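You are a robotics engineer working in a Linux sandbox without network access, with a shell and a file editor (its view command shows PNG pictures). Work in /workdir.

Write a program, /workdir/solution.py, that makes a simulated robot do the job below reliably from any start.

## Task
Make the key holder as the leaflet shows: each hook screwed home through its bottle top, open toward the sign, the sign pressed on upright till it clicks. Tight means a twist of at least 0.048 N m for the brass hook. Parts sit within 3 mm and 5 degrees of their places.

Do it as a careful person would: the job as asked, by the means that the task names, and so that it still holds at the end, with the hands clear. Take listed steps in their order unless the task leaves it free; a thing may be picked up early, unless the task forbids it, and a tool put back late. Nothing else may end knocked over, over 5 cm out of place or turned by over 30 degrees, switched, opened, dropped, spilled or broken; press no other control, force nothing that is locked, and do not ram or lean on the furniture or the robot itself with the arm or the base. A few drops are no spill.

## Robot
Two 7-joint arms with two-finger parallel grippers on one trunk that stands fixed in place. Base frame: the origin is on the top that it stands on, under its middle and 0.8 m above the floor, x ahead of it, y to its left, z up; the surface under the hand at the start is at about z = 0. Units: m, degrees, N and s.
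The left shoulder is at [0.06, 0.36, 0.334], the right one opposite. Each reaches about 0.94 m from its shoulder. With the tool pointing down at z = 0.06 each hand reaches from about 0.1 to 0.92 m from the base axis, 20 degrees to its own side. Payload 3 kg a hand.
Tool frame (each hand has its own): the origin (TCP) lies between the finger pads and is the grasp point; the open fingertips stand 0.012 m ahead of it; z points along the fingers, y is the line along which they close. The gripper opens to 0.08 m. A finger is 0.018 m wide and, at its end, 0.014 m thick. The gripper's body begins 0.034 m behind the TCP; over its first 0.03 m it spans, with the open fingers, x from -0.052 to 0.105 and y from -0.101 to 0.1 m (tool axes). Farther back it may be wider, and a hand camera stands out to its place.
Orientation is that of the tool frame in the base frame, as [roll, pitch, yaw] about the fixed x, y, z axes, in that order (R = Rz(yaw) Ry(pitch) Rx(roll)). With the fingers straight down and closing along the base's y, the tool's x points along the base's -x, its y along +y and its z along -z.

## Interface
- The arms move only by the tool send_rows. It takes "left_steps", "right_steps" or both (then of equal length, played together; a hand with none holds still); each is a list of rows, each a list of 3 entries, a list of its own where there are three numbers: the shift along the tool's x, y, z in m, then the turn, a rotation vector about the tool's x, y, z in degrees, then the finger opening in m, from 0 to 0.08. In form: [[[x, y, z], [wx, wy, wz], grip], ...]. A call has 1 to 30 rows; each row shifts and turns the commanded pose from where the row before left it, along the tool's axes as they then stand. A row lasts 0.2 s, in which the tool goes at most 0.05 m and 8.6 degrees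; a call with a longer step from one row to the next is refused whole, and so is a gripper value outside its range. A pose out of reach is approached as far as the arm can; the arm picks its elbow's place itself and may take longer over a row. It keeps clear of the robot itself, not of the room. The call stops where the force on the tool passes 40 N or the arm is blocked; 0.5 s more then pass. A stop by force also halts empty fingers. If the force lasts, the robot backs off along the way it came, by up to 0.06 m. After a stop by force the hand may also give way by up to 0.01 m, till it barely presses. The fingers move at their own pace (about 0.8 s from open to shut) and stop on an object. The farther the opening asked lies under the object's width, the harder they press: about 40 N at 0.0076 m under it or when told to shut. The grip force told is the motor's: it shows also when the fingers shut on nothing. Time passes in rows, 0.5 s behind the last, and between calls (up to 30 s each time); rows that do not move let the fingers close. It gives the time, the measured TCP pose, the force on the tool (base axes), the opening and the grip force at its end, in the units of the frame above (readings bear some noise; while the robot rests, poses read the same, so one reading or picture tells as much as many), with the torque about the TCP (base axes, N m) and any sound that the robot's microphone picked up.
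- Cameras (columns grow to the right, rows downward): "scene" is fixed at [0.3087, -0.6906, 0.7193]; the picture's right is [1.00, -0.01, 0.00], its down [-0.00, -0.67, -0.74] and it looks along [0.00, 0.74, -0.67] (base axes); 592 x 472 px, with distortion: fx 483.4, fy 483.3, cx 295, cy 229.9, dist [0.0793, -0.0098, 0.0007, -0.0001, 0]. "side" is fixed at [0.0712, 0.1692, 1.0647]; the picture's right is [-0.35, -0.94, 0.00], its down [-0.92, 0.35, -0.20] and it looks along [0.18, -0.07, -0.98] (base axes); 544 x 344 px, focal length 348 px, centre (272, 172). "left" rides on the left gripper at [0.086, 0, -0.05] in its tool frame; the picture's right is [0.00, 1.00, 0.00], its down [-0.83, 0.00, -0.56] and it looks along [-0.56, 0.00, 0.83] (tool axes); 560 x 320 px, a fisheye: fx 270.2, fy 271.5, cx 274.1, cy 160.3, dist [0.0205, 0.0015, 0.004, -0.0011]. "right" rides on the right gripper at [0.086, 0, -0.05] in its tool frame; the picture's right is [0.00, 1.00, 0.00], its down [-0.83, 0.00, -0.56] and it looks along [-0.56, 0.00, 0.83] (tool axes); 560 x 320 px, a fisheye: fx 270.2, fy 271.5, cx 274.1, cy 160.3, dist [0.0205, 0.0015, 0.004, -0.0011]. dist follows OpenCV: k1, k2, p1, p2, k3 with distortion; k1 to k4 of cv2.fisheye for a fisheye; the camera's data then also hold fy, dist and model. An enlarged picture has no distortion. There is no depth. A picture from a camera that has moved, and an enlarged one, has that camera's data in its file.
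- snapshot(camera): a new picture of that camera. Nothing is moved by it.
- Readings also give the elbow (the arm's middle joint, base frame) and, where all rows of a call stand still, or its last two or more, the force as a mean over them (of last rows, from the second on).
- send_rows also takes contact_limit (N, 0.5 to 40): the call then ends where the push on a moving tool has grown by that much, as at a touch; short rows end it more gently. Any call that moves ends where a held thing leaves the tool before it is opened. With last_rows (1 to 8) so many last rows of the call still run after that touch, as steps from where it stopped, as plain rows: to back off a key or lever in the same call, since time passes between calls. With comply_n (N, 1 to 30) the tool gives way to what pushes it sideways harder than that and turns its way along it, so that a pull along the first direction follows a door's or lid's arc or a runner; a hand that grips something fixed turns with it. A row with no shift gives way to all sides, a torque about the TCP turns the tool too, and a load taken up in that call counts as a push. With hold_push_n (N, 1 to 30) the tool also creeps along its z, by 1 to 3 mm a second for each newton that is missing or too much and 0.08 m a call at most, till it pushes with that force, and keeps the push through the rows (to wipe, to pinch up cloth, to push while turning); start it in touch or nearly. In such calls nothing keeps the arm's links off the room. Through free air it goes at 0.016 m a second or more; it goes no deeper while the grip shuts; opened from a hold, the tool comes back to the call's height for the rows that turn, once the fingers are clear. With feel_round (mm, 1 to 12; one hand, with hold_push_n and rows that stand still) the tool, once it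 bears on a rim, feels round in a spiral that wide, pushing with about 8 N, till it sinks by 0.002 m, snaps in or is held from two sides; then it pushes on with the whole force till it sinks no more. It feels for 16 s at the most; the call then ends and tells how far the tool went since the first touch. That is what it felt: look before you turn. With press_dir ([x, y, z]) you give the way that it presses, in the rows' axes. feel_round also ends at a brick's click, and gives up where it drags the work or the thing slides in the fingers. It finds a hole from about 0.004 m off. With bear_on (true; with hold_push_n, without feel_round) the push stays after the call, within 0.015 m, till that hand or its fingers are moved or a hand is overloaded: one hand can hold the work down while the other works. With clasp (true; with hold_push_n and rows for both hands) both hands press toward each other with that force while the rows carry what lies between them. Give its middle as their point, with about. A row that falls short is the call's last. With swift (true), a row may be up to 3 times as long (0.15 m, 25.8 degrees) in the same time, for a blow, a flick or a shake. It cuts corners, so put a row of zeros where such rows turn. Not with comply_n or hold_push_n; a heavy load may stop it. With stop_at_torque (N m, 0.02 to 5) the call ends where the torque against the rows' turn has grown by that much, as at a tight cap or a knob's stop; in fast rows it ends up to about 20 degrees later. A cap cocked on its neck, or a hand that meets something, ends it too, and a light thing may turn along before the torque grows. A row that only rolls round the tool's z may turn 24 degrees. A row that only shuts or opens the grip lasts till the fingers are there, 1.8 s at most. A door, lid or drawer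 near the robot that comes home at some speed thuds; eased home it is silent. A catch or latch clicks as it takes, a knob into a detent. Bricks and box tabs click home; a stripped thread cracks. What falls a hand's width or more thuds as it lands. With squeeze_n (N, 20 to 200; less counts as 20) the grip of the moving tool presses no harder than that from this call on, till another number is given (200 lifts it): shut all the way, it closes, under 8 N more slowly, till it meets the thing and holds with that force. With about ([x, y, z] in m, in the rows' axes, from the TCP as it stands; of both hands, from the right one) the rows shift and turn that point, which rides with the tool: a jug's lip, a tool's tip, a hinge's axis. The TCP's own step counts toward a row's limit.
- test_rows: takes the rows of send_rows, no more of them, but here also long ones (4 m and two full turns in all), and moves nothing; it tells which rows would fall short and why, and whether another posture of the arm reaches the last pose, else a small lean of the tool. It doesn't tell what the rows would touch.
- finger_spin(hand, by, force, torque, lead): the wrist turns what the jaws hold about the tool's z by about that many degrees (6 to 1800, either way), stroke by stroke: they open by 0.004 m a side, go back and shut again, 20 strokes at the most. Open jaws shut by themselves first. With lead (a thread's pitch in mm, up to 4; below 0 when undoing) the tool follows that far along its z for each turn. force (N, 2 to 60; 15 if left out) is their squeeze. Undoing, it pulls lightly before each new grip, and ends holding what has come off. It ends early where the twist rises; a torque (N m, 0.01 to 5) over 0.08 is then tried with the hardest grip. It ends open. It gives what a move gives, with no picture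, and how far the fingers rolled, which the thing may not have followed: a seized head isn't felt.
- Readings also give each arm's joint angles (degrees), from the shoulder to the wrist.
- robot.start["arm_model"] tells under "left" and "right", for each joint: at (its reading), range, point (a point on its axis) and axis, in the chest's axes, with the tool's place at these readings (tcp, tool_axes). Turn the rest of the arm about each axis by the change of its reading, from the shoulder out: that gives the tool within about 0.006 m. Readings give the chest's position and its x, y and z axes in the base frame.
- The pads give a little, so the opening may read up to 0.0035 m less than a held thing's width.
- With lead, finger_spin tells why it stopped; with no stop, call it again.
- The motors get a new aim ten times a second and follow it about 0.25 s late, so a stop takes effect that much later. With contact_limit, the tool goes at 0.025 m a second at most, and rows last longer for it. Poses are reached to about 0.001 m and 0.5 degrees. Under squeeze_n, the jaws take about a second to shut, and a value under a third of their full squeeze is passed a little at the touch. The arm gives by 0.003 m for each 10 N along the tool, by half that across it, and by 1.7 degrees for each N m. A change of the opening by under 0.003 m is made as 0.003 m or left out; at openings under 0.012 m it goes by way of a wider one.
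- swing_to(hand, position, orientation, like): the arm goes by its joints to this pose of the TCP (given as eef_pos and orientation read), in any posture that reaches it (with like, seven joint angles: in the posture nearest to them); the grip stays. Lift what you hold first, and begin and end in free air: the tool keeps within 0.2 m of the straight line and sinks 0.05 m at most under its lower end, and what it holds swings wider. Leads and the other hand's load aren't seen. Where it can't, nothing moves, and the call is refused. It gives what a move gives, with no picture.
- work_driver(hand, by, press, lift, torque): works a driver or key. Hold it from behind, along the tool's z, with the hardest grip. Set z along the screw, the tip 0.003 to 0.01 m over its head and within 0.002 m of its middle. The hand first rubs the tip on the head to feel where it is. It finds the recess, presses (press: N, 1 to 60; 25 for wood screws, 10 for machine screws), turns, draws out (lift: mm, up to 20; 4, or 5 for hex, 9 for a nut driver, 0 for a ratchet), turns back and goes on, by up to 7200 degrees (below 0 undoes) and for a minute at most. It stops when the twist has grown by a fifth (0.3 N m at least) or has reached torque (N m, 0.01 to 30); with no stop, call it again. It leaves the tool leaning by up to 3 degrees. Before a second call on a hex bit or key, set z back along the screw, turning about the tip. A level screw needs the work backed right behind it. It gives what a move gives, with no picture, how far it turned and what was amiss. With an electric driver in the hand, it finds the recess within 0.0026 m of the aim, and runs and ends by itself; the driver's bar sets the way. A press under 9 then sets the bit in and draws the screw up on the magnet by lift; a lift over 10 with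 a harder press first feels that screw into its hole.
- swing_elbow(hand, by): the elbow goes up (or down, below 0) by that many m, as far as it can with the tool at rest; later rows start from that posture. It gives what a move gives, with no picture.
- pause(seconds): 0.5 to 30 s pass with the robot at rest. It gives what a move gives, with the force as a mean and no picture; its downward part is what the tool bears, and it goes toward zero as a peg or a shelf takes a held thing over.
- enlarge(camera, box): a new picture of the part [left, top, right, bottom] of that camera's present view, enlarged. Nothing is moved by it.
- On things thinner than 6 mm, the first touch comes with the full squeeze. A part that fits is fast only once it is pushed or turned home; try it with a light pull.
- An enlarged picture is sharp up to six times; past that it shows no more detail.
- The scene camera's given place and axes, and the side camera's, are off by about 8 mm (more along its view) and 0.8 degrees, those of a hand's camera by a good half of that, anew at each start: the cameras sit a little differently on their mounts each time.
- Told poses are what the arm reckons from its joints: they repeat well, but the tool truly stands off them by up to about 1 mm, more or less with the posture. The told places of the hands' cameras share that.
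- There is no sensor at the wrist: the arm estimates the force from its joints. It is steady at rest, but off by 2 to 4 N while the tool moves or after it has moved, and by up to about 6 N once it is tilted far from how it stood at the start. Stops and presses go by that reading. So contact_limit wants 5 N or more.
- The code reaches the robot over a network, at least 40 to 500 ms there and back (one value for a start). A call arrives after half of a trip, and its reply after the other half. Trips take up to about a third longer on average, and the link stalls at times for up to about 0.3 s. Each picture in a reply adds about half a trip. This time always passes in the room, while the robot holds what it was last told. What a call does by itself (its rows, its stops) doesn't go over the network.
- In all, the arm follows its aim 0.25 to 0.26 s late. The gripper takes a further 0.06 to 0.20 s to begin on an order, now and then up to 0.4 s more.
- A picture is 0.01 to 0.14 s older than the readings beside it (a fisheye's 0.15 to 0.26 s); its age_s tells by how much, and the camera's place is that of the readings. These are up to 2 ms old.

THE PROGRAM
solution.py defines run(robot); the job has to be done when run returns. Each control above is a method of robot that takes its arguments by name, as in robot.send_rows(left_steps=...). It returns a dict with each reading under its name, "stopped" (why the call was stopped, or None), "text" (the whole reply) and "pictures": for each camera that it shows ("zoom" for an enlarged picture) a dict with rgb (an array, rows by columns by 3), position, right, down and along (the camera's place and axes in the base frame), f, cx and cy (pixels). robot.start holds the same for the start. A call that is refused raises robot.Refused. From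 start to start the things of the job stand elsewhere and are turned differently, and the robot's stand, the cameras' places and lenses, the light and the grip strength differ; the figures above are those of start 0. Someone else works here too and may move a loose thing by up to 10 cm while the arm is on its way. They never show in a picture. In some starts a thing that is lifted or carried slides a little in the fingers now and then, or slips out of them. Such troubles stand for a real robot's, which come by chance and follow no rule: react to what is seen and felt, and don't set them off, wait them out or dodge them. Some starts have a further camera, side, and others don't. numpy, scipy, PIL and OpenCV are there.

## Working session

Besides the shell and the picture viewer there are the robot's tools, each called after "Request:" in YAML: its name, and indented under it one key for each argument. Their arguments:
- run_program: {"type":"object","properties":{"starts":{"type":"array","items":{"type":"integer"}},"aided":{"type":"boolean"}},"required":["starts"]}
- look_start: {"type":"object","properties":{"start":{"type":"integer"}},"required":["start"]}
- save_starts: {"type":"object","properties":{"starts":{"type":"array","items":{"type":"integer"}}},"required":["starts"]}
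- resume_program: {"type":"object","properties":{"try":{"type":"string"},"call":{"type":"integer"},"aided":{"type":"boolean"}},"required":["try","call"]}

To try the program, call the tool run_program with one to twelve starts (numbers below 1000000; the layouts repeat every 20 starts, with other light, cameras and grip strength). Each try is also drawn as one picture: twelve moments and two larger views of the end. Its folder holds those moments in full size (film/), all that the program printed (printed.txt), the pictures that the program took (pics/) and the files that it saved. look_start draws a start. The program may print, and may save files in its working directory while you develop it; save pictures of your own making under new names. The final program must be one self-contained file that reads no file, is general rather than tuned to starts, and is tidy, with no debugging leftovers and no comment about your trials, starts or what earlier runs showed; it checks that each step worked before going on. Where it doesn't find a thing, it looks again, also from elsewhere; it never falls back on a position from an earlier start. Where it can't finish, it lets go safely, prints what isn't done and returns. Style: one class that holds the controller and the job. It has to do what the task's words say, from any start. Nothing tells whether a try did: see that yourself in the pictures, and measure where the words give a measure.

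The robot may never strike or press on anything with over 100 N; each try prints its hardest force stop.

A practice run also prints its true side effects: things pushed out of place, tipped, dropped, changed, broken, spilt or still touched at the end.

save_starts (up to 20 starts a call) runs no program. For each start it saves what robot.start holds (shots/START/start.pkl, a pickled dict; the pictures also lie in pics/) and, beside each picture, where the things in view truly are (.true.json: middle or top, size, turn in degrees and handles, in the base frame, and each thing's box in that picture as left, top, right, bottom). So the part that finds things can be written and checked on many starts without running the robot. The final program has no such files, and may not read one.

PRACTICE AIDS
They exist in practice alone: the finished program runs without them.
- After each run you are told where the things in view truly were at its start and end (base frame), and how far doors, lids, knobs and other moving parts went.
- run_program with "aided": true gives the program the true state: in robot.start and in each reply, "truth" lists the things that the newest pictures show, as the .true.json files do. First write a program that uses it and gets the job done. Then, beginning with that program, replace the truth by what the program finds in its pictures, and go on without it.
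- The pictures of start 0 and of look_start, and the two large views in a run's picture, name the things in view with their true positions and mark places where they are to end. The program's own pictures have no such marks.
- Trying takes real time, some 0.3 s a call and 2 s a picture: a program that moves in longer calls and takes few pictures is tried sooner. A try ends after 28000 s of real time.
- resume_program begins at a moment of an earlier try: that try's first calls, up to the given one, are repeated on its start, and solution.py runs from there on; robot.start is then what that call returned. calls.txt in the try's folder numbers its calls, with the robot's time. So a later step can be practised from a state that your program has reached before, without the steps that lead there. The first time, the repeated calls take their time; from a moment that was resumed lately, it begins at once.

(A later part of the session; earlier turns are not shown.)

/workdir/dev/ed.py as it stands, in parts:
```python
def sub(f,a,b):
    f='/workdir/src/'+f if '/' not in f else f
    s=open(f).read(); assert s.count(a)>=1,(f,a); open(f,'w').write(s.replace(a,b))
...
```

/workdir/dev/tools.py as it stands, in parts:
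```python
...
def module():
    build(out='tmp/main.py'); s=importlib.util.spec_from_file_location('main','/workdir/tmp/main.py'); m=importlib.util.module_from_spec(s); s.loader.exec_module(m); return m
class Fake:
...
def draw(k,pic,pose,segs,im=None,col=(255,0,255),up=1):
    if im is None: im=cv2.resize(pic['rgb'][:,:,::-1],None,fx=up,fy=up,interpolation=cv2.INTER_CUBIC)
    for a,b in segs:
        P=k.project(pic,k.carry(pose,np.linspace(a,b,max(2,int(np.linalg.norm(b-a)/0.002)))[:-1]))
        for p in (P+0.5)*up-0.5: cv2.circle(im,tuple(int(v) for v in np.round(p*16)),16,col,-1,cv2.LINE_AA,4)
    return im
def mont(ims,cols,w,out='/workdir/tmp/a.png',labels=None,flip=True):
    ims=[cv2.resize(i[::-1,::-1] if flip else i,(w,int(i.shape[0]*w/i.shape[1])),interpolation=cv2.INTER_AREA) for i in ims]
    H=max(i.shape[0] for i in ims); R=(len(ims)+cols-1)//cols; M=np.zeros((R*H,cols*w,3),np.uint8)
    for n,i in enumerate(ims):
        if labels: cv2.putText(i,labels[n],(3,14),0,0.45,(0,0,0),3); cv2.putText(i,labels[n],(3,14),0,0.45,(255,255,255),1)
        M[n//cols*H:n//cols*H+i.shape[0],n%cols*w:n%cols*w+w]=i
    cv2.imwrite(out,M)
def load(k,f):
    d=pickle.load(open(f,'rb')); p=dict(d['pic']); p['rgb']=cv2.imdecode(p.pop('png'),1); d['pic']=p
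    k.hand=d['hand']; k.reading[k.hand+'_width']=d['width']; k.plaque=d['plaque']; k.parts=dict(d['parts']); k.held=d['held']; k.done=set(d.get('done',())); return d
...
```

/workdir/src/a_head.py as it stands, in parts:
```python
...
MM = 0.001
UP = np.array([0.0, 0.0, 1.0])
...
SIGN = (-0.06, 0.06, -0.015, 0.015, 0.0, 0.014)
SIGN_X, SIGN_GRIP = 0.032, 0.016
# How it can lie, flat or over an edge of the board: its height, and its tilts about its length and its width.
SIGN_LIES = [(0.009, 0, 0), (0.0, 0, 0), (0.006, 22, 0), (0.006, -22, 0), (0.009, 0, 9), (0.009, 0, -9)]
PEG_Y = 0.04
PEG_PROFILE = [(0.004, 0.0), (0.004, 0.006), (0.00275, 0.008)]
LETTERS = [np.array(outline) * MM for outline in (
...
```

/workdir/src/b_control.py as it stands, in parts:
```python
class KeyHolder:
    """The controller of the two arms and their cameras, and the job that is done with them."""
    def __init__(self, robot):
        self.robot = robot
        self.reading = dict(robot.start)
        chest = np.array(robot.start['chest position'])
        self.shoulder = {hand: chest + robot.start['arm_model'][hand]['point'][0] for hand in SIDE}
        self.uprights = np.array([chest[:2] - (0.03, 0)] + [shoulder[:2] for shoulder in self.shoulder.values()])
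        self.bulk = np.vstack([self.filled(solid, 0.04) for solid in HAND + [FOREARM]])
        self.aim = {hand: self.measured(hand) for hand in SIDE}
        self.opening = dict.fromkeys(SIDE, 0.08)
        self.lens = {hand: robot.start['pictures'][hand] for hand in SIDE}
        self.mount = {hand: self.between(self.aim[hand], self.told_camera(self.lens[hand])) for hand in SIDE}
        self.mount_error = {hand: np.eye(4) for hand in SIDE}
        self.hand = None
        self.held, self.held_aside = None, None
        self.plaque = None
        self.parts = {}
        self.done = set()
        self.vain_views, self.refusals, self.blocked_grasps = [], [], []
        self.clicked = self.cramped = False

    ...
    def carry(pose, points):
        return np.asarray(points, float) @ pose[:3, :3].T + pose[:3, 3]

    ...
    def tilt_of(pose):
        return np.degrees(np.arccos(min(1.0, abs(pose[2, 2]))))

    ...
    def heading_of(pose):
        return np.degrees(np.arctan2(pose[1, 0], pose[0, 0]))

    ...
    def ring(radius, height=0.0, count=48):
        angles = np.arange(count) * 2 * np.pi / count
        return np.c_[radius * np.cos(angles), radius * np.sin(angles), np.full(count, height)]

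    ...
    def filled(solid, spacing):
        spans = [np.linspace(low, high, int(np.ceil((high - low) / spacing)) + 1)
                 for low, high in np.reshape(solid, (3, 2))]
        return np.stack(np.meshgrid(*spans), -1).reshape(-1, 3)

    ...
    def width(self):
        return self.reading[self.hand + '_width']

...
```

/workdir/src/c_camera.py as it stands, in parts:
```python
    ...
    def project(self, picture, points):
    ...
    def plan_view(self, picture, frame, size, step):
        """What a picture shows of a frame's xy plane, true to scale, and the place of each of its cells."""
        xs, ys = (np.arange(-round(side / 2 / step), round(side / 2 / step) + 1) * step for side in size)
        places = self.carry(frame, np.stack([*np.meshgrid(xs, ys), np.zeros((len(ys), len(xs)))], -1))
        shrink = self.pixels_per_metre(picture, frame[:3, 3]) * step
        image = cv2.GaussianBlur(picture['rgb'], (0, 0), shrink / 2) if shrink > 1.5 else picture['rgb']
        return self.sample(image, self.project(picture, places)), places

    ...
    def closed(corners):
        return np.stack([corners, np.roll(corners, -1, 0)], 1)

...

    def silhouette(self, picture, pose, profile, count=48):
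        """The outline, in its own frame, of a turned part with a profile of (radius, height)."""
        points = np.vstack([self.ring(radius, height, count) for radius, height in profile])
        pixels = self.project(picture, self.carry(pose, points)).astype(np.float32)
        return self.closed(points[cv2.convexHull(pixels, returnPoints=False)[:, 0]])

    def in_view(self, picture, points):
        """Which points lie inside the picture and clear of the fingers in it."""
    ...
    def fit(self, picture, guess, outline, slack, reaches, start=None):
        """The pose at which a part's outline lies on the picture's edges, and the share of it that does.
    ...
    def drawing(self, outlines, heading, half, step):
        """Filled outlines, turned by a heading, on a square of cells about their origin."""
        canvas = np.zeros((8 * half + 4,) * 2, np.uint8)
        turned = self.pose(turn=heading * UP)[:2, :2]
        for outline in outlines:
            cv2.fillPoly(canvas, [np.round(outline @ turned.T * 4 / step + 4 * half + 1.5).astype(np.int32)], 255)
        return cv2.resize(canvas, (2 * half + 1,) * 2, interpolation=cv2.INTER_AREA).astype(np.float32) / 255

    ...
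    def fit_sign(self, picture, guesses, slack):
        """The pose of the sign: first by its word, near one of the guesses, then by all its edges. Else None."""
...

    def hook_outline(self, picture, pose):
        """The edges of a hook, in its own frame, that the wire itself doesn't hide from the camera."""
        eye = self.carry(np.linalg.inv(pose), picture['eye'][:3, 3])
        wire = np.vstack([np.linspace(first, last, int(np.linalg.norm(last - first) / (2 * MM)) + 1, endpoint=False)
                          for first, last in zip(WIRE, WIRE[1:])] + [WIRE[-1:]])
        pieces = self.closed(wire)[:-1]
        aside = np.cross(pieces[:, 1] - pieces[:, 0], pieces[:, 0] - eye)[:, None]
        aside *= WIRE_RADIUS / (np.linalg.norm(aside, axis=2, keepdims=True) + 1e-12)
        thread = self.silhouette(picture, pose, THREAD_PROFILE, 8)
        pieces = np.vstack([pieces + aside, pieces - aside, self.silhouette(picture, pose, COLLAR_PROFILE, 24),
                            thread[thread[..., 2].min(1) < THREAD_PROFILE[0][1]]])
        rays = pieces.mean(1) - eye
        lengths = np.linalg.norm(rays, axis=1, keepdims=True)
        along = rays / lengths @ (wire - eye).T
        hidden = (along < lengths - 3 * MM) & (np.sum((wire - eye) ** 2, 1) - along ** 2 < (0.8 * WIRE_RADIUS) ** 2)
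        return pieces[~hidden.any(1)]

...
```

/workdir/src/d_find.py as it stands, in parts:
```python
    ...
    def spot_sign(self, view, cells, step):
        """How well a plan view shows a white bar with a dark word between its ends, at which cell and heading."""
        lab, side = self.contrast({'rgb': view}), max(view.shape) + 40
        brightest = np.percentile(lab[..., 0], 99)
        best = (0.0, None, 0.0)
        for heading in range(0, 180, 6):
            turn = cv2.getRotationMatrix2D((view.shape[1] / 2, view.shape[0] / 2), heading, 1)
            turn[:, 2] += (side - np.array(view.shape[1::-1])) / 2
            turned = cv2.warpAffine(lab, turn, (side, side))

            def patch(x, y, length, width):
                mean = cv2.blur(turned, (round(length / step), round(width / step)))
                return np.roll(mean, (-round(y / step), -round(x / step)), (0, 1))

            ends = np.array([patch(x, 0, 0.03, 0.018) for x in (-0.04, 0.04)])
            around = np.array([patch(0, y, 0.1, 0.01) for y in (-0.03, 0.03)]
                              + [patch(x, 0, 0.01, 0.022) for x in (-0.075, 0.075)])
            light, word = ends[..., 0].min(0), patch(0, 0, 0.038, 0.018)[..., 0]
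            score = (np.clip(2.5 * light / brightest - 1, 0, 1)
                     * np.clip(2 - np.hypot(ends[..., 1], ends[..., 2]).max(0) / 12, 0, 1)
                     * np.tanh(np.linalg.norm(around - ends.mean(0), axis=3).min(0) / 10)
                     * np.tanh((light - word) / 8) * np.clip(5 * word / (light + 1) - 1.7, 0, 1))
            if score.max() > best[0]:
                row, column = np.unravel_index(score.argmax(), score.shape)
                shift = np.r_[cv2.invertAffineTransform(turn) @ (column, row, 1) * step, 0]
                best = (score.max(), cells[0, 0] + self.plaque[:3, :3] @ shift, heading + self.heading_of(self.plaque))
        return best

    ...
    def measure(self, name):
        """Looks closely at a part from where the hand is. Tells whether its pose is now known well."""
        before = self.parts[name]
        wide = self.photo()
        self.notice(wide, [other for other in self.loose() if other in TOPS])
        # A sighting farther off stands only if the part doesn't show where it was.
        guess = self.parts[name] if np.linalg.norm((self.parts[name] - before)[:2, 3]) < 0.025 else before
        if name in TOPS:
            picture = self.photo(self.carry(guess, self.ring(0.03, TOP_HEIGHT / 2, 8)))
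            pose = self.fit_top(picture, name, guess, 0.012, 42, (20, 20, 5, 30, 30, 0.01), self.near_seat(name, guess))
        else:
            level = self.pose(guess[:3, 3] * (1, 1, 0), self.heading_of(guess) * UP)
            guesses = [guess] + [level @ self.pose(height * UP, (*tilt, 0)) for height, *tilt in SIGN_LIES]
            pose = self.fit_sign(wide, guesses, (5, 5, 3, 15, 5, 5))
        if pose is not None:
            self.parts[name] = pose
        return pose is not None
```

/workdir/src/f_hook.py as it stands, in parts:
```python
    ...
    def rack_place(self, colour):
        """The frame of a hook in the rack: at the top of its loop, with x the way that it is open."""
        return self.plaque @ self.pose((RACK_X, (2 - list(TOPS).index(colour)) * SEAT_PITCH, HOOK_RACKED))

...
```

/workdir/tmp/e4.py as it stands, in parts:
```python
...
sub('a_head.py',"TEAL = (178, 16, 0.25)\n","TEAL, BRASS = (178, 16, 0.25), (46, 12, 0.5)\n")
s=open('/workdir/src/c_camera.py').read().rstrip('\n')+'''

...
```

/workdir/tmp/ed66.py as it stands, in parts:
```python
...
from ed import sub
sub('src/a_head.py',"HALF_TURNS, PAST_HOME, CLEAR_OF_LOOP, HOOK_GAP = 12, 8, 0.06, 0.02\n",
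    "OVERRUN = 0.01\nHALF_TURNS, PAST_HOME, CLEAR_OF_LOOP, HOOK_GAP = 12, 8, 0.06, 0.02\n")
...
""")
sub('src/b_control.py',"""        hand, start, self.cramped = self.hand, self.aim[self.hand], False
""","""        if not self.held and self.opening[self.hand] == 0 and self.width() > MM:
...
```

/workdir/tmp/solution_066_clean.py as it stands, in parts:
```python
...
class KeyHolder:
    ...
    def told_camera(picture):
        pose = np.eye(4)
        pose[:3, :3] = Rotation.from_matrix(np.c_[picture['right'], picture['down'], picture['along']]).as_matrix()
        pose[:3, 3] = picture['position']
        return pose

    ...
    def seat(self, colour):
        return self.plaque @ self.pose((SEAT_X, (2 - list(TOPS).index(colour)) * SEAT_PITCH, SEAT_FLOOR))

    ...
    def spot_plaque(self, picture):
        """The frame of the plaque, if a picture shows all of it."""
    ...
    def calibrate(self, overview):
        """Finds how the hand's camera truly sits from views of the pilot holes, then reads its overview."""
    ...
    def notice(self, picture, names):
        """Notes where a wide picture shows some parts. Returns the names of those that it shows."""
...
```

```bash
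cd /workdir; cat src/f_hook.py | sed -n 1,215p
```

```text
    # ---- The hooks ----

    def rack_place(self, colour):
        """The frame of a hook in the rack: at the top of its loop, with x the way that it is open."""
        return self.plaque @ self.pose((RACK_X, (2 - list(TOPS).index(colour)) * SEAT_PITCH, HOOK_RACKED))

    def hook_place(self, colour):
        """The frame of a hook that stands in its pilot hole, not yet turned."""
        return self.raised(self.seat(colour), HOOK_SET - SEAT_FLOOR)

    def hook_grip(self, hook, turn):
        """The tool's pose with the fingers either side of the top of a hook's loop."""
        return hook @ self.downward((0, 0, -0.002), turn)

    def turning_hands(self, colour):
        """For each hand that can turn a hook in a top: the cost, the hand and the turn at which its strokes begin."""
        place = self.hook_place(colour)
        ways = []
        for hand, setback in self.setbacks(place).items():
            for turn in (0, 180):
                stroke = [self.hook_grip(place, turn - angle) for angle in range(-PAST_HOME, 200, 23)]
                ways.append((max(self.strain(hand, tool) for tool in stroke) + setback, hand, turn))
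        return ways

    def measure_hook(self, name, grip):
        """Looks at an upright hook from over a grip, turned aside so that its opening shows. Tells if it is there."""
        guess, fine, coarse = self.parts[name], np.arange(-4.8, 4.9, 0.8), np.arange(-3, 3.1)
        as_guessed = self.combinations(fine, fine, 0, 0, 0, np.add.outer((0, 180), range(-9, 10, 3)).ravel())
        any_way = self.combinations(coarse, coarse, (-2, 0, 2), 0, 0, range(0, 360, 4))
        for aside, moves in ((40, as_guessed), (65, any_way), (20, any_way)):
            self.travel(self.raised(grip, 0.035) @ self.pose(turn=aside * UP), 0.04)
            picture = self.photo(self.carry(guess, self.filled((-0.03, 0.03, -0.02, 0.02, -0.085, 0.005), 1)))
            pose = self.fit_hook(picture, guess, moves, (3, 3, 0.7, 1, 1, 180), sunk=True)
            if pose is not None:
                self.parts[name] = self.pose(pose[:3, 3], self.heading_of(pose) * UP)
                return True
        return False

    def come_to_hook(self, name, started):
        """Brings a hand that can turn it over a standing hook. Returns its grip's turn; None if no hook shows."""
        colour = name.split()[0]
        place, on = (self.hook_place(colour), 100) if started else (self.parts[name], 0)
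        grips = [(cost, hand, self.hook_grip(place, turn - on), turn)
                 for cost, hand, turn in self.turning_hands(colour)]
        way = self.first_in_reach([(cost + self.strain(hand, grip), hand, [self.raised(grip, 0.035), grip], turn)
                                   for cost, hand, grip, turn in grips])
        if way is None:
            raise RuntimeError(f'no hand can get at the {name}')
        return way[3] if self.measure_hook(name, way[2][1]) else None

    def take_hook(self, name, grip):
        """Goes from just before a grip on a hook into it and shuts the fingers."""
        self.opening[self.hand] = HOOK_GAP
        self.settle_at(self.backed(grip, 0.018))
        if self.feel_to(grip, 0.004, enough=0.0015) > 0.003:
            self.move(self.backed(grip, 0.035), 0.02)
            raise RuntimeError(f'the fingers met something at the {name}')
        self.grip_hook(name, 40)
        self.held = (name, self.between(self.measured(self.hand), self.parts[name]), self.width())

    def grip_hook(self, name, squeeze):
        self.set_opening(0.0, squeeze_n=squeeze)
        if not 0.0012 < self.width() < 0.006:
            self.set_opening(0.04)
            self.move(self.backed(self.aim[self.hand], 0.035), 0.02)
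            raise RuntimeError(f'the fingers missed the {name}')

    def measure_held_hook(self, also):
        """Finds how the hook lies in the fingers, in a picture that also shows some other points. Returns that."""
        name, in_hand, width = self.held
        guess = self.aim[self.hand] @ in_hand
        around = self.filled((-0.03, 0.03, -0.01, 0.01, -0.105, 0.0), 1)
        picture = self.photo(np.vstack([self.carry(guess, around), also]))
        moves = self.combinations(0, 0, range(-9, 4, 3), np.arange(-5, 5.1, 0.5), np.arange(-18, 18.1, 0.6), 0)
        hook = self.fit_hook(picture, picture['tool'] @ in_hand, moves, (2, 0.7, 2, 2, 6, 1.5))
        if hook is None:
            raise RuntimeError(f"the {name} doesn't show in the fingers")
        # Seen edge-on, a hook's distance shows poorly: unless it has plainly slid, its tip stands as low as before.
        tip, before = self.carry(hook, HOOK_TIP), self.carry(picture['tool'] @ in_hand, HOOK_TIP)
        shift = self.at_height(picture, self.project(picture, tip), before[2]) - tip
        in_hand = self.between(picture['tool'], self.pose(shift * (np.linalg.norm(shift) < 0.005)) @ hook)
        flat = self.pose(turn=np.degrees(np.arctan(in_hand[1, 0] / in_hand[0, 0])) * UP)
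        self.held = (name, in_hand @ flat, width)
        return picture

    def gauge_hook(self, levels):
        """Notes how far the held hook stands out of the hand, now that its tip bears on one of these heights."""
        name, in_hand, width = self.held
        tool = self.measured(self.hand)
        rise = min(np.subtract(levels, self.carry(tool @ in_hand, HOOK_TIP)[2]), key=abs)
        if abs(rise) < 0.005:
            self.held = (name, self.between(tool, self.raised(tool @ in_hand, rise)), width)

    def top_hole(self, picture, colour):
        """The point of a top's face that lies over the pilot hole, told by the near part of the seat's rim."""
        top = self.fit_top(picture, colour, self.seat(colour), 0.007, 0, (3, 3, 0.3, 1, 1, 0.01), sunk=True)
        if top is None:
            self.done.discard(colour)
            raise RuntimeError(f"the {colour} top doesn't show in its seat")
        guess = self.pose((*top[:2, 3], self.seat(colour)[2, 3]))
        rim = self.closed(self.ring(SEAT_RADIUS, PLAQUE[5] - SEAT_FLOOR))
        toward = (picture['eye'] - guess)[:2, 3]
        near = rim[rim.mean(1)[:, :2] @ toward > 0.3 * SEAT_RADIUS * np.linalg.norm(toward)]
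        seat, share = self.fit(picture, guess, lambda pose: near, (1, 1, 0.05, 0.05, 0.05, 0.01), (1.3, 0.9, 0.6, 0.4))
        return self.carry(seat if share > 0.7 else top, TOP_HEIGHT * UP)

    def rack_hole(self, picture, colour):
        mouth = self.carry(self.rack_place(colour), (RACK[5] - HOOK_RACKED) * UP)
        hole = self.find_hole(picture, mouth, PILOT_RADIUS, 0.005, WOOD)
        if hole is None:
            raise RuntimeError("the rack's hole doesn't show")
        return self.at_height(picture, hole, mouth[2])

    def dip_hook(self, goal):
        """Lowers the held hook till the hand is at a goal. Tells whether it went in so far, and came to bear there.

        The arm gives, so it is sent well past the goal for the touch to be felt. A tip that catches beside the hole
        under a top is tried a little to each side without leaving the top.
        """
        for aside, height in zip(DIPS, (0.024, *[0.0095] * len(DIPS))):
            self.settle_at(self.pose(aside + height * UP) @ goal)
            short = self.feel_to(self.pose(aside - OVERRUN * UP) @ goal, 0.002, enough=OVERRUN + 0.002)
            if not 0.003 <= short - OVERRUN < 0.011:
                break
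        return 0 < short < OVERRUN + 0.003

    def stand_hook(self, place, find_mouth):
        """Looks at the held hook beside the hole under a place, and lowers it in upright. Returns where it stands."""
        name, place = self.held[0], place.copy()
        aside = self.plaque @ (0, -0.033 * np.sign(self.between(self.plaque, place)[1, 3] or 1), 0.032, 0)
        for nudge in NUDGES:
            self.travel(self.pose(aside[:3]) @ place @ np.linalg.inv(self.held[1]))
            picture = self.measure_held_hook(self.carry(place, self.ring(0.022, -0.078, 8)))
            mouth = find_mouth(picture, name.split()[0])
            place[:2, 3] = mouth[:2]
            goal = place @ self.pose(nudge) @ np.linalg.inv(self.held[1])
            self.parts[name] = place
            self.move(self.raised(goal, 0.032), 0.02)
            if self.dip_hook(goal):
                place[:2, 3] = self.carry(self.measured(self.hand), self.held[1][:3, 3] * (1, 0, 1))[:2]
                return place
            self.gauge_hook((mouth[2], mouth[2] - TOP_HEIGHT))
            self.move(self.raised(goal, 0.032), 0.005, rest=1)
        raise RuntimeError(f"the {name} doesn't go into its hole")

    def rack_hook(self):
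        """Stands the held hook in the rack again, open either way."""
        name, in_hand, _ = self.held
        places = [self.rack_place(name.split()[0]) @ self.pose(turn=turn * UP) for turn in (0, 180)]
        tools = [self.raised(place, 0.032) @ np.linalg.inv(in_hand) for place in places]
        way = self.first_in_reach([(self.strain(self.hand, tool), self.hand, [tool], place)
                                   for tool, place in zip(tools, places)])
        if way is None:
            raise RuntimeError(f"the hand can't bring the {name} to the rack")
        self.let_go(self.stand_hook(way[3], self.rack_hole))

    def start_hook(self, colour):
        """Sets the held hook through its top into the pilot hole, open toward the sign, and starts its thread."""
        name, place = self.held[0], self.stand_hook(self.hook_place(colour), self.top_hole)
        # From here on the thread bites: drawn up again, the hook would take the plaque with it.
        tool, self.held = self.aim[self.hand], None
        self.follow([place @ self.pose(turn=-angle * UP) @ self.between(place, tool)
                     for angle in np.linspace(0, 180 + PAST_HOME, 24)[1:]])
        self.parts[name] = place @ self.pose(turn=-(180 + PAST_HOME) * UP)

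    def roll(self, angle):
        """Rows that roll the tool about its own axis."""
        count = int(abs(angle) // 23) + 1
        return [[[0, 0, 0], [0, 0, angle / count], self.opening[self.hand]]] * count

    def twist(self, angle):
        """Turns the gripped hook on by an angle. Tells whether it came to its stop, which forces the fingers apart.

        The torque that the arm reckons can mimic that stop, so a few degrees more are tried after each.
        """
        loose, end = self.width(), self.heading_of(self.aim[self.hand]) - angle

        def left():
            return self.wrapped(self.heading_of(self.aim[self.hand]) - end, 90)

        while left() > 1:
            if self.send(self.roll(left()), stop_at_torque=0.3):
                self.send(self.roll(min(left(), 5)))
            if self.width() > loose + 0.7 * MM:
                return True
        return False

    def screw_home(self, name, turn):
        """Turns a started hook by half turns till it stops. Tells whether it stopped."""
        home = self.pose(self.parts[name][:3, 3], self.heading_of(self.plaque) * UP)
        end = self.hook_grip(self.raised(home, -MM), turn - 180 - PAST_HOME)
        angle = (self.heading_of(self.between(home, self.parts[name])) + PAST_HOME - 2) % 180 + 2
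        self.set_opening(CLEAR_OF_LOOP)
        self.settle_at(end)
        for _ in range(HALF_TURNS + 2):
            self.opening[self.hand] = CLEAR_OF_LOOP
            still = [[0, 0, 0], [0, 0, 0]]
            self.send([still + [CLEAR_OF_LOOP]] + self.rows([end]) + self.roll(-angle) + [still + [0.016]] * 2)
            self.grip_hook(name, 20)
            if self.twist(angle):
                self.parts[name] = self.raised(home, HOOK_HOME - home[2, 3] + self.plaque[2, 3])
                return True
            angle = 180
        return False

    def fix_hook(self, name):
        """One go at screwing a hook home through its top. Tells whether it is tight and seen to face the sign."""
        colour = name.split()[0]
        started = self.near_seat(colour, self.parts[name])
        turn = self.come_to_hook(name, started) if self.tilt_of(self.parts[name]) < 1 else None
        if turn is None:
            self.retrieve_hook(name)
            return False
        if not started:
            grip = self.hook_grip(self.parts[name], turn)
```

```bash
cd /workdir; cat src/f_hook.py | sed -n 215,340p; sed -n 1,30p runs/066_start317/calls.txt | cut -c1-100; ls runs/066_start317; ls runs | tail -20
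```

```text
            grip = self.hook_grip(self.parts[name], turn)
            self.take_hook(name, grip)
            self.move(self.raised(grip, 0.04), 0.005)
            self.start_hook(colour)
        tight = self.screw_home(name, turn)
        self.set_opening(0.04)
        self.move(self.raised(self.aim[self.hand], 0.035), 0.02)
        seen = self.measure_hook(name, self.hook_grip(self.hook_place(colour), turn - 100))
        return seen and tight and abs(self.heading_of(self.between(self.plaque, self.parts[name]))) < 4

    # ---- A hook that has fallen ----

    def trace_closely(self, name, guess, hands, enough):
        """Looks from two sides at a hook that may lie in any pose near a guess. Tells whether enough of it shows."""
        middle, views, pictures = self.carry(guess, HOOK_TIP / 2), [], []
        obstacles, others, points = self.obstacles(), self.obstacles(but=name), self.body(0.08)
        for hand in hands:
            for distance, heading, lean in self.combinations((0.22, 0.28), range(0, 360, 30), range(-25, 56, 16)):
                tool = self.viewpoint(hand, middle, distance, heading, lean)
                eye = tool @ self.mount[hand]
                if self.room(tool, points, obstacles) > 0.016:
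                    hidden = self.room(eye, np.outer(np.arange(0, distance - 0.03, 0.01), UP), others) < 0.01
                    cost = self.strain(hand, tool) + hidden + 4 * distance - abs(eye[:3, 2] @ guess[:3, 1])
                    views.append((cost, hand, tool, eye[:3, 2]))
        for _ in range(2):
            earlier = pictures[0]['eye'][:3, 2] if pictures else np.zeros(3)
            way = self.first_in_reach([(cost + self.effort(hand, tool) + 12 * max(0.0, along @ earlier - 0.72), hand,
                                        [tool]) for cost, hand, tool, along in views])
            if way is None:
                return False
            self.travel(way[2][0], 0.08)
            pictures.append(self.photo(self.carry(guess, self.filled((-0.04, 0.04, -0.02, 0.02, -0.11, 0.02), 1))))
        pose, score = self.trace_hook(name, pictures, guess[None], 10)
        if score > enough:
            self.parts[name] = pose
        return score > enough

    def loop_grasps(self, name):
        obstacles, points = self.obstacles(but=name), self.body(HOOK_GAP)
        return [way for turn in (0, 180)
                for way in self.approaches(self.hook_grip(self.parts[name], turn), points, obstacles)]

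    @staticmethod
    def loop_stands_out(in_hand):
        """Whether the other hand can get at the top of the loop of a hook that is held so."""
        return abs(in_hand[0, 3]) > 0.052 and -0.015 < in_hand[2, 3] < 0.055

    def pinches(self, name):
        """The ways to pinch a lying hook from above, best by its thread, each with the pose that this turns it to."""
        hook, ways = self.parts[name], []
        obstacles, points = self.obstacles(but=name), self.body(HOOK_GAP)
        stretches = [(HOOK_TIP, HOOK_TIP + 0.014 * UP, 0), (WIRE[-1], WIRE[-2], 1)]
        for first, last, bother in stretches + [(first, last, 2) for first, last in zip(WIRE[:9], WIRE[1:])]:
            along, askew = hook[:3, :3] @ (first - last), (0, -20, 20) if bother < 2 else (0,)
            heading = np.degrees(np.arctan2(along[1], along[0]))
            for end, skew, lean, roll in self.combinations((0, 180), askew, LEANS, askew):
                pinch = self.downward(self.carry(hook, (first + last) / 2), heading + end + skew, lean)
                pinch = pinch @ self.pose(turn=(roll, 0, 0))
                lying, wire = self.between(pinch, hook), along @ pinch[:3, :3] / np.linalg.norm(along)
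                if self.carry(lying, WIRE)[:, 2].min() < -0.045:
                    continue
                square = pinch @ self.pose(turn=self.swing(wire * (1, 0, 1), wire)) @ lying
                awkward = bother + abs(lean) / 45 + (abs(skew) + abs(roll)) / 20 + end / 120
                for depth in (8, 6, 4.5, 3, 1.5, 0.3, -1):
                    tool = self.backed(pinch, FINGERTIP + 0.009 * abs(wire[2] / wire[0]) - depth * MM)
                    doubt = 2 * max(0.0, 4.5 - depth) + 4 * (not self.loop_stands_out(self.between(tool, square)))
                    found = [(cost + awkward + doubt, hand, [poses[0], self.backed(tool, -2 * MM)], square)
                             for cost, hand, poses in self.approaches(tool, points, obstacles)]
                    if found:
                        ways += found
                        break
        return ways

    def retrieve_hook(self, name):
        """Finds a hook that isn't where it stood and picks it up, by the top of its loop if that stands up."""
        for picture in self.overviews():
            guess, score = self.trace_hook(name, [picture], self.lying_hooks(name, picture), 5)
            if score > 0.55 and self.trace_closely(name, guess, SIDE, 0.68):
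                break
        else:
            raise RuntimeError(f'the {name} is nowhere in sight')
        hook = self.parts[name]
        if self.tilt_of(hook) < 5:
            self.parts[name] = self.pose(hook[:3, 3], self.heading_of(hook) * UP)
            return
        way = self.first_in_reach([(*way, hook) for way in self.loop_grasps(name)] + self.pinches(name))
        if way is None:
            raise RuntimeError(f'no hand can get at the {name}')
        _, _, (above, *_, grip), self.parts[name] = way
        self.travel(above, HOOK_GAP)
        self.take_hook(name, grip)
        self.move(above, 0.008)

    def hand_over(self):
        """Holds out a hook by its shank, has the other hand take it by the loop, and lets go."""
        name, in_hand, _ = self.held
        giver, taker, ways = self.hand, OTHER[self.hand], []
        obstacles, points = self.obstacles(), self.body(HOOK_GAP)
        for aside, tilt, roll in self.combinations(range(-40, 41, 20), (30, 45, 60), range(0, 360, 15)):
            hook = (self.pose(HANDING_OVER, (90 * SIDE[taker] + aside) * UP) @ self.pose(turn=(0, tilt, 0))
                    @ self.pose(turn=roll * UP))
            tool = hook @ np.linalg.inv(in_hand)
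            if tool[2, 2] < -0.3 and tool[1, 2] * SIDE[taker] > 0.2 and self.room(tool, points, obstacles) > 0.016:
                taking = min(self.strain(taker, self.hook_grip(hook, turn)) for turn in (0, 180))
                cost = self.strain(giver, tool) + taking + (abs(aside) + abs(tilt - 45) + self.tilt_of(tool) / 2) / 60
                ways.append((cost, giver, [tool]))
        way = self.first_in_reach(ways)
        if way is None:
            raise RuntimeError(f"the hand can't hold out the {name}")
        self.travel(way[2][0])
        self.parts[name] = self.aim[giver] @ in_hand
        self.switch_to(taker)
        if not self.trace_closely(name, self.parts[name], [taker], 0.5):
            raise RuntimeError(f"the {name} doesn't show in the other hand")
        way = self.first_in_reach([way for way in self.loop_grasps(name) if way[1] == taker])
        if way is None:
            raise RuntimeError(f"the other hand can't take the {name}")
        self.travel(way[2][0], HOOK_GAP)
        self.take_hook(name, way[2][2])
        self.switch_to(giver)
        self.let_go(self.parts[name])

1 1.0 s send_rows
2 4.7 s send_rows
3 6.4 s swing_to
4 7.7 s send_rows
5 10.3 s send_rows
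6 11.8 s swing_to
7 15.4 s send_rows
8 15.6 s snapshot
9 18.4 s send_rows
10 18.5 s snapshot
11 20.4 s send_rows
12 20.6 s snapshot
13 23.9 s send_rows
14 24.1 s snapshot
15 27.4 s send_rows
16 27.5 s snapshot
17 36.6 s send_rows
18 41.8 s swing_to
19 44.8 s send_rows
20 45.0 s snapshot
21 47.5 s send_rows
22 47.6 s snapshot
23 49.6 s send_rows
24 49.7 s snapshot
25 53.1 s send_rows
26 53.2 s snapshot
27 56.4 s send_rows
28 56.5 s snapshot
29 62.6 s test_rows
30 65.5 s send_rows
calls.txt
film
film.png
pics
printed.txt
solution.py
065_start287
065_start288
065_start289
065_start291
065_start292
065_start293
065_start295
065_start296
066_start288
066_start302
066_start303
066_start308
066_start309
066_start310
066_start311
066_start312
066_start316
066_start317
066_start318
066_start319
```

```bash
cd /workdir; cp -r src tmp/src_bak_066; cat dev/ed.py; cat > tmp/e67.py <<'E'
import sys; sys.path.insert(0,'dev')
from ed import sub
sub('src/a_head.py','''# How it can lie, flat or over an edge of the board: its height, and its tilts about its length and its width.
SIGN_LIES = [(0.009, 0, 0), (0.0, 0, 0), (0.006, 22, 0), (0.006, -22, 0), (0.009, 0, 9), (0.009, 0, -9)]
PEG_Y = 0.04
''','''# How it can lie, flat or over an edge: its height, and its tilts about its length and its width.
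SIGN_LIES = [(0.009, 0, 0), (0.0, 0, 0), (0.006, 22, 0), (0.006, -22, 0), (0.009, 0, 9), (0.009, 0, -9),
             (0.027, 0, 0), (0.022, 0, 13), (0.022, 0, -13)]
PEG_Y, PEG_HOLE = 0.04, 0.004
''')
sub('src/b_control.py','self.clicked = self.cramped = False','self.clicked = self.cramped = self.face_down = False')
sub('src/c_camera.py','''    def silhouette(self, picture, pose, profile, count=48):
        """The outline, in its own frame, of a turned part with a profile of (radius, height)."""
        points = np.vstack([self.ring(radius, height, count) for radius, height in profile])
        pixels = self.project(picture, self.carry(pose, points)).astype(np.float32)
        return self.closed(points[cv2.convexHull(pixels, returnPoints=False)[:, 0]])
''','''    def hull(self, picture, pose, points):
        """The outline, in its own frame, of a solid with these corners."""
        pixels = self.project(picture, self.carry(pose, points)).astype(np.float32)
        return self.closed(points[cv2.convexHull(pixels, returnPoints=False)[:, 0]])

    def silhouette(self, picture, pose, profile, count=48):
        """The outline of a turned part with a profile of (radius, height)."""
        return self.hull(picture, pose, np.vstack([self.ring(radius, height, count) for radius, height in profile]))
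''')
sub('src/c_camera.py','''    def hook_outline(self, picture, pose):
''','''    def peg_holes(self):
        return [self.ring(PEG_HOLE, SIGN[5], 16) + (x, 0, 0) for x in (-PEG_Y, PEG_Y)]

    def find_back(self, picture, guess):
        """The pose, in the plane of a guess and near it, at which the sign's blank back shows with a peg hole in it."""
        step, best, pose = 0.5 * MM, 0.5, None
        holes = self.drawing([hole[:, :2] for hole in self.peg_holes()], 0, 108, step)[83:-83]
        for heading in range(-12, 13, 2):
            turned = guess @ self.pose(turn=heading * UP)
            view, cells = self.plan_view(picture, turned @ self.pose(SIGN[5] * UP), (0.14, 0.06), step)
            green = np.where(self.in_view(picture, cells), view[..., 1], np.median(view[45:-45, 100:-100, 1]))
            match = cv2.matchTemplate(-green.astype(np.float32), holes, cv2.TM_CCOEFF_NORMED)
            row, column = np.unravel_index(match.argmax(), match.shape)
            if match.max() > best:
                best, pose = match.max(), turned
                pose[:3, 3] = cells[row + 25, column + 108] - SIGN[5] * guess[:3, 2]
        return pose

    def fit_back(self, picture, guesses, slack):
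        """The pose of the sign where it lies face down, with z out of its back. Else None."""
        def outline(pose):
            return np.vstack([self.hull(picture, pose, self.filled(SIGN, 1)), *map(self.closed, self.peg_holes())])

        starts = [self.find_back(picture, guess) for guess in guesses]
        fits = [self.fit(picture, start, outline, slack, (4, 3, 2, 1.2, 0.8, 0.6))
                for start in starts if start is not None]
        return max([(None, 0.7)] + fits, key=lambda fitted: fitted[1])[0]

    def hook_outline(self, picture, pose):
''')
sub('src/d_find.py','''        """How well a plan view shows a white bar with a dark word between its ends, at which cell and heading."""''',
'''        """How well a plan view shows a white bar with a dark word or two peg holes, at which cell and heading."""''')
sub('src/d_find.py','''            score = (np.clip(2.5 * light / brightest - 1, 0, 1)
''','''            holes = np.max([patch(x, 0, 0.006, 0.006)[..., 0] for x in (-PEG_Y, PEG_Y)], 0)
            marks = np.maximum(light - word, np.minimum(light, word) - holes)
            score = (np.clip(2.5 * light / brightest - 1, 0, 1)
''')
sub('src/d_find.py','np.tanh((light - word) / 8)','np.tanh(marks / 8)')
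sub('src/d_find.py','''            pose = self.fit_sign(wide, guesses, (5, 5, 3, 15, 5, 5))
''','''            pose = self.fit_sign(wide, guesses, (5, 5, 3, 15, 5, 5))
            self.face_down = pose is None and self.face_down
            if pose is None:
                pose = self.fit_back(wide, guesses, (5, 5, 5, 10, 5, 5))
                self.face_down |= pose is not None
''')
E
python3 tmp/e67.py; ls shots | tr '\n' ' '; cat runs/066_start317/pics/010_left.json
```

```text
def sub(f,a,b):
    f='/workdir/src/'+f if '/' not in f else f
    s=open(f).read(); assert s.count(a)>=1,(f,a); open(f,'w').write(s.replace(a,b))
def part(f,a,b,new):
    """replace from marker a up to (not including) marker b"""
    f='/workdir/src/'+f if '/' not in f else f
    s=open(f).read(); i=s.index(a); j=s.index(b,i+1) if b else len(s); open(f,'w').write(s[:i]+new+s[j:])
0 1 10 11 12 13 14 15 16 17 18 19 2 3 4 5 6 7 76 8 9 91 {"position": [0.329, 0.1192, 0.4196], "right": [0.0015, 1.0, 0.0056], "down": [1.0, -0.0015, -0.0001], "along": [-0.0001, 0.0056, -1.0], "f": 270.2, "cx": 274.1, "cy": 160.3, "fy": 271.5, "dist": [0.0205, 0.0015, 0.004, -0.0011], "model": "fisheye", "age_s": 0.205}
```

Request:
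save_starts:
  starts: [317]

```text
shots/317: start.pkl, pics/000_scene.true.json, pics/000_right.true.json, pics/000_left.true.json, pics/000_side.true.json
```

```bash
cd /workdir; cat > tmp/o317.py <<'E'
import sys; sys.path.insert(0,'dev')
from tools import *
m=module()
D='runs/066_start317/pics/'
def pic(k,n):
    p=json.load(open(D+n+'.json')); p['rgb']=cv2.imread(D+n+'.png')[:,:,::-1].copy(); h=n.split('_')[1]; k.hand=h
    t=k.told_camera(p); return {**p,'eye':t@k.mount_error[h],'tool':t@np.linalg.inv(k.mount[h])}
def make():
    k=m.KeyHolder(Fake(317)); k.travel=lambda *a:None
    for h,ns in (('left',['010','013','015','018','020']),('right',['026','029','031','034','036'])):
        o=pic(k,ns[0]+'_'+h); it=iter(ns[1:])
        if k.plaque is None: k.plaque=k.spot_plaque(o)
        k.photo=lambda: pic(k,next(it)+'_'+h); k.calibrate(o)
    del k.photo, k.travel
    k.parts={c+' hook':k.rack_place(c) for c in m.TOPS}; k.parts.update({c:k.seat(c) for c in m.TOPS}); k.done=set(m.TOPS)
    return k
if __name__=='__main__':
    k=make(); print(k.plaque[:3,3]); np.set_printoptions(suppress=True,precision=4)
    import time
    ims=[];lab=[]
    for f in sorted(glob.glob(D+'*.png')):
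        n=f.split('/')[-1][:-4]
        if not 240<int(n[:3])<420: continue
        p=pic(k,n)
        if p['eye'][2,3]>0.38:
            k.parts.pop('sign',None); r=k.notice(p,['sign']); s=k.parts.get('sign')
            print(n,'wide',None if s is None else (s[:3,3],round(k.heading_of(s))))
            if n=='243_left': g=s
        else:
            level = k.pose(g[:3, 3] * (1, 1, 0), k.heading_of(g) * m.UP)
            gs=[g] + [level @ k.pose(h * m.UP, (*t, 0)) for h, *t in m.SIGN_LIES]
            t0=time.time(); a=k.fit_sign(p,gs,(5,5,3,15,5,5)); t1=time.time(); r=k.fit_back(p,gs,(5,5,5,10,5,5))
            print(n,'close',a is not None,None if r is None else (k.carry(r,(0,0,.007)),round(k.heading_of(r),1),round(k.tilt_of(r),1)),'%.1f %.1f s'%(t1-t0,time.time()-t1))
            im=p['rgb'][:,:,::-1].copy()
            if r is not None: im=draw(k,p,r,np.vstack([k.hull(p,r,k.filled(m.SIGN,1)),*map(k.closed,k.peg_holes())]))
            ims.append(im); lab.append(n)
    mont(ims[:24],4,420,labels=lab)
E
python3 tmp/o317.py
```

```text
[ 0.29460289 -0.09025334 -0.00099499]
243_left wide (array([0.3016, 0.0939, 0.026 ]), 126)
245_left wide (array([0.3026, 0.0943, 0.026 ]), 126)
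247_left wide (array([0.2969, 0.103 , 0.008 ]), 126)
252_right close False None 0.1 1.0 s
254_right wide (array([0.3028, 0.1165, 0.008 ]), 126)
258_right close False (array([0.3044, 0.0948, 0.0332]), np.float64(125.1), np.float64(8.9)) 0.1 1.4 s
262_right close False (array([0.3045, 0.0953, 0.0281]), np.float64(124.9), np.float64(9.2)) 0.1 1.2 s
264_right wide (array([0.2969, 0.103 , 0.008 ]), 126)
267_right close False None 0.1 1.0 s
272_left wide (array([0.3018, 0.0938, 0.026 ]), 126)
274_left wide (array([0.3015, 0.0958, 0.026 ]), 126)
277_right wide (array([0.3049, 0.1028, 0.008 ]), 126)
281_right close False None 0.1 1.0 s
284_left wide (array([0.3027, 0.0942, 0.026 ]), 126)
288_right wide (array([0.3049, 0.1028, 0.008 ]), 126)
291_right close False None 0.1 1.1 s
293_right wide (array([0.3049, 0.1028, 0.008 ]), 126)
296_right close False None 0.2 1.4 s
299_right wide (array([0.3038, 0.1075, 0.008 ]), 126)
302_right close False None 0.2 1.3 s
304_right wide (array([0.304 , 0.1149, 0.008 ]), 126)
308_right close False (array([0.3036, 0.0937, 0.0314]), np.float64(125.7), np.float64(3.4)) 0.1 1.2 s
312_right close False (array([0.3028, 0.095 , 0.0319]), np.float64(125.4), np.float64(7.0)) 0.2 1.7 s
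314_right wide (array([0.2996, 0.1025, 0.008 ]), 126)
317_right close False None 0.1 1.2 s
320_left wide (array([0.302 , 0.0989, 0.026 ]), 126)
323_left wide (array([0.3026, 0.0943, 0.026 ]), 126)
326_right wide (array([0.3049, 0.1028, 0.008 ]), 126)
329_right close False None 0.2 1.5 s
332_left wide (array([0.3026, 0.0943, 0.026 ]), 126)
336_right wide (array([0.3049, 0.1028, 0.008 ]), 126)
339_right close False None 0.2 1.5 s
341_right wide (array([0.3049, 0.1028, 0.008 ]), 126)
344_right close False None 0.1 1.3 s
346_right wide (array([0.3038, 0.1075, 0.008 ]), 126)
350_right close False None 0.2 1.4 s
352_right wide (array([0.304 , 0.1149, 0.008 ]), 126)
357_left close False (array([0.3026, 0.0952, 0.0329]), np.float64(125.0), np.float64(1.1)) 0.3 1.6 s
360_left close False (array([0.3028, 0.0947, 0.0332]), np.float64(125.2), np.float64(2.6)) 0.1 1.7 s
362_left wide (array([0.2985, 0.1041, 0.008 ]), 126)
368_right close False None 0.2 1.6 s
371_left wide (array([0.3017, 0.0938, 0.026 ]), 126)
373_left wide (array([0.3026, 0.0943, 0.026 ]), 126)
376_right wide (array([0.3049, 0.1028, 0.008 ]), 126)
380_right close False None 0.2 1.2 s
383_left wide (array([0.3026, 0.0943, 0.026 ]), 126)
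386_right wide (array([0.3049, 0.1028, 0.008 ]), 126)
389_right close False None 0.2 1.5 s
391_right wide (array([0.3049, 0.1028, 0.008 ]), 126)
395_right close False None 0.2 1.5 s
397_right wide (array([0.3038, 0.1075, 0.008 ]), 126)
400_right close False None 0.2 1.3 s
402_right wide (array([0.304 , 0.1149, 0.008 ]), 126)
405_right close False (array([0.3035, 0.0959, 0.0323]), np.float64(125.5), np.float64(0.4)) 0.1 1.2 s
408_right close False (array([0.3029, 0.0954, 0.0324]), np.float64(125.1), np.float64(0.4)) 0.1 1.3 s
410_right wide (array([0.2969, 0.103 , 0.008 ]), 126)
414_right close False None 0.2 1.5 s
418_left wide (array([0.3017, 0.0939, 0.026 ]), 126)
```

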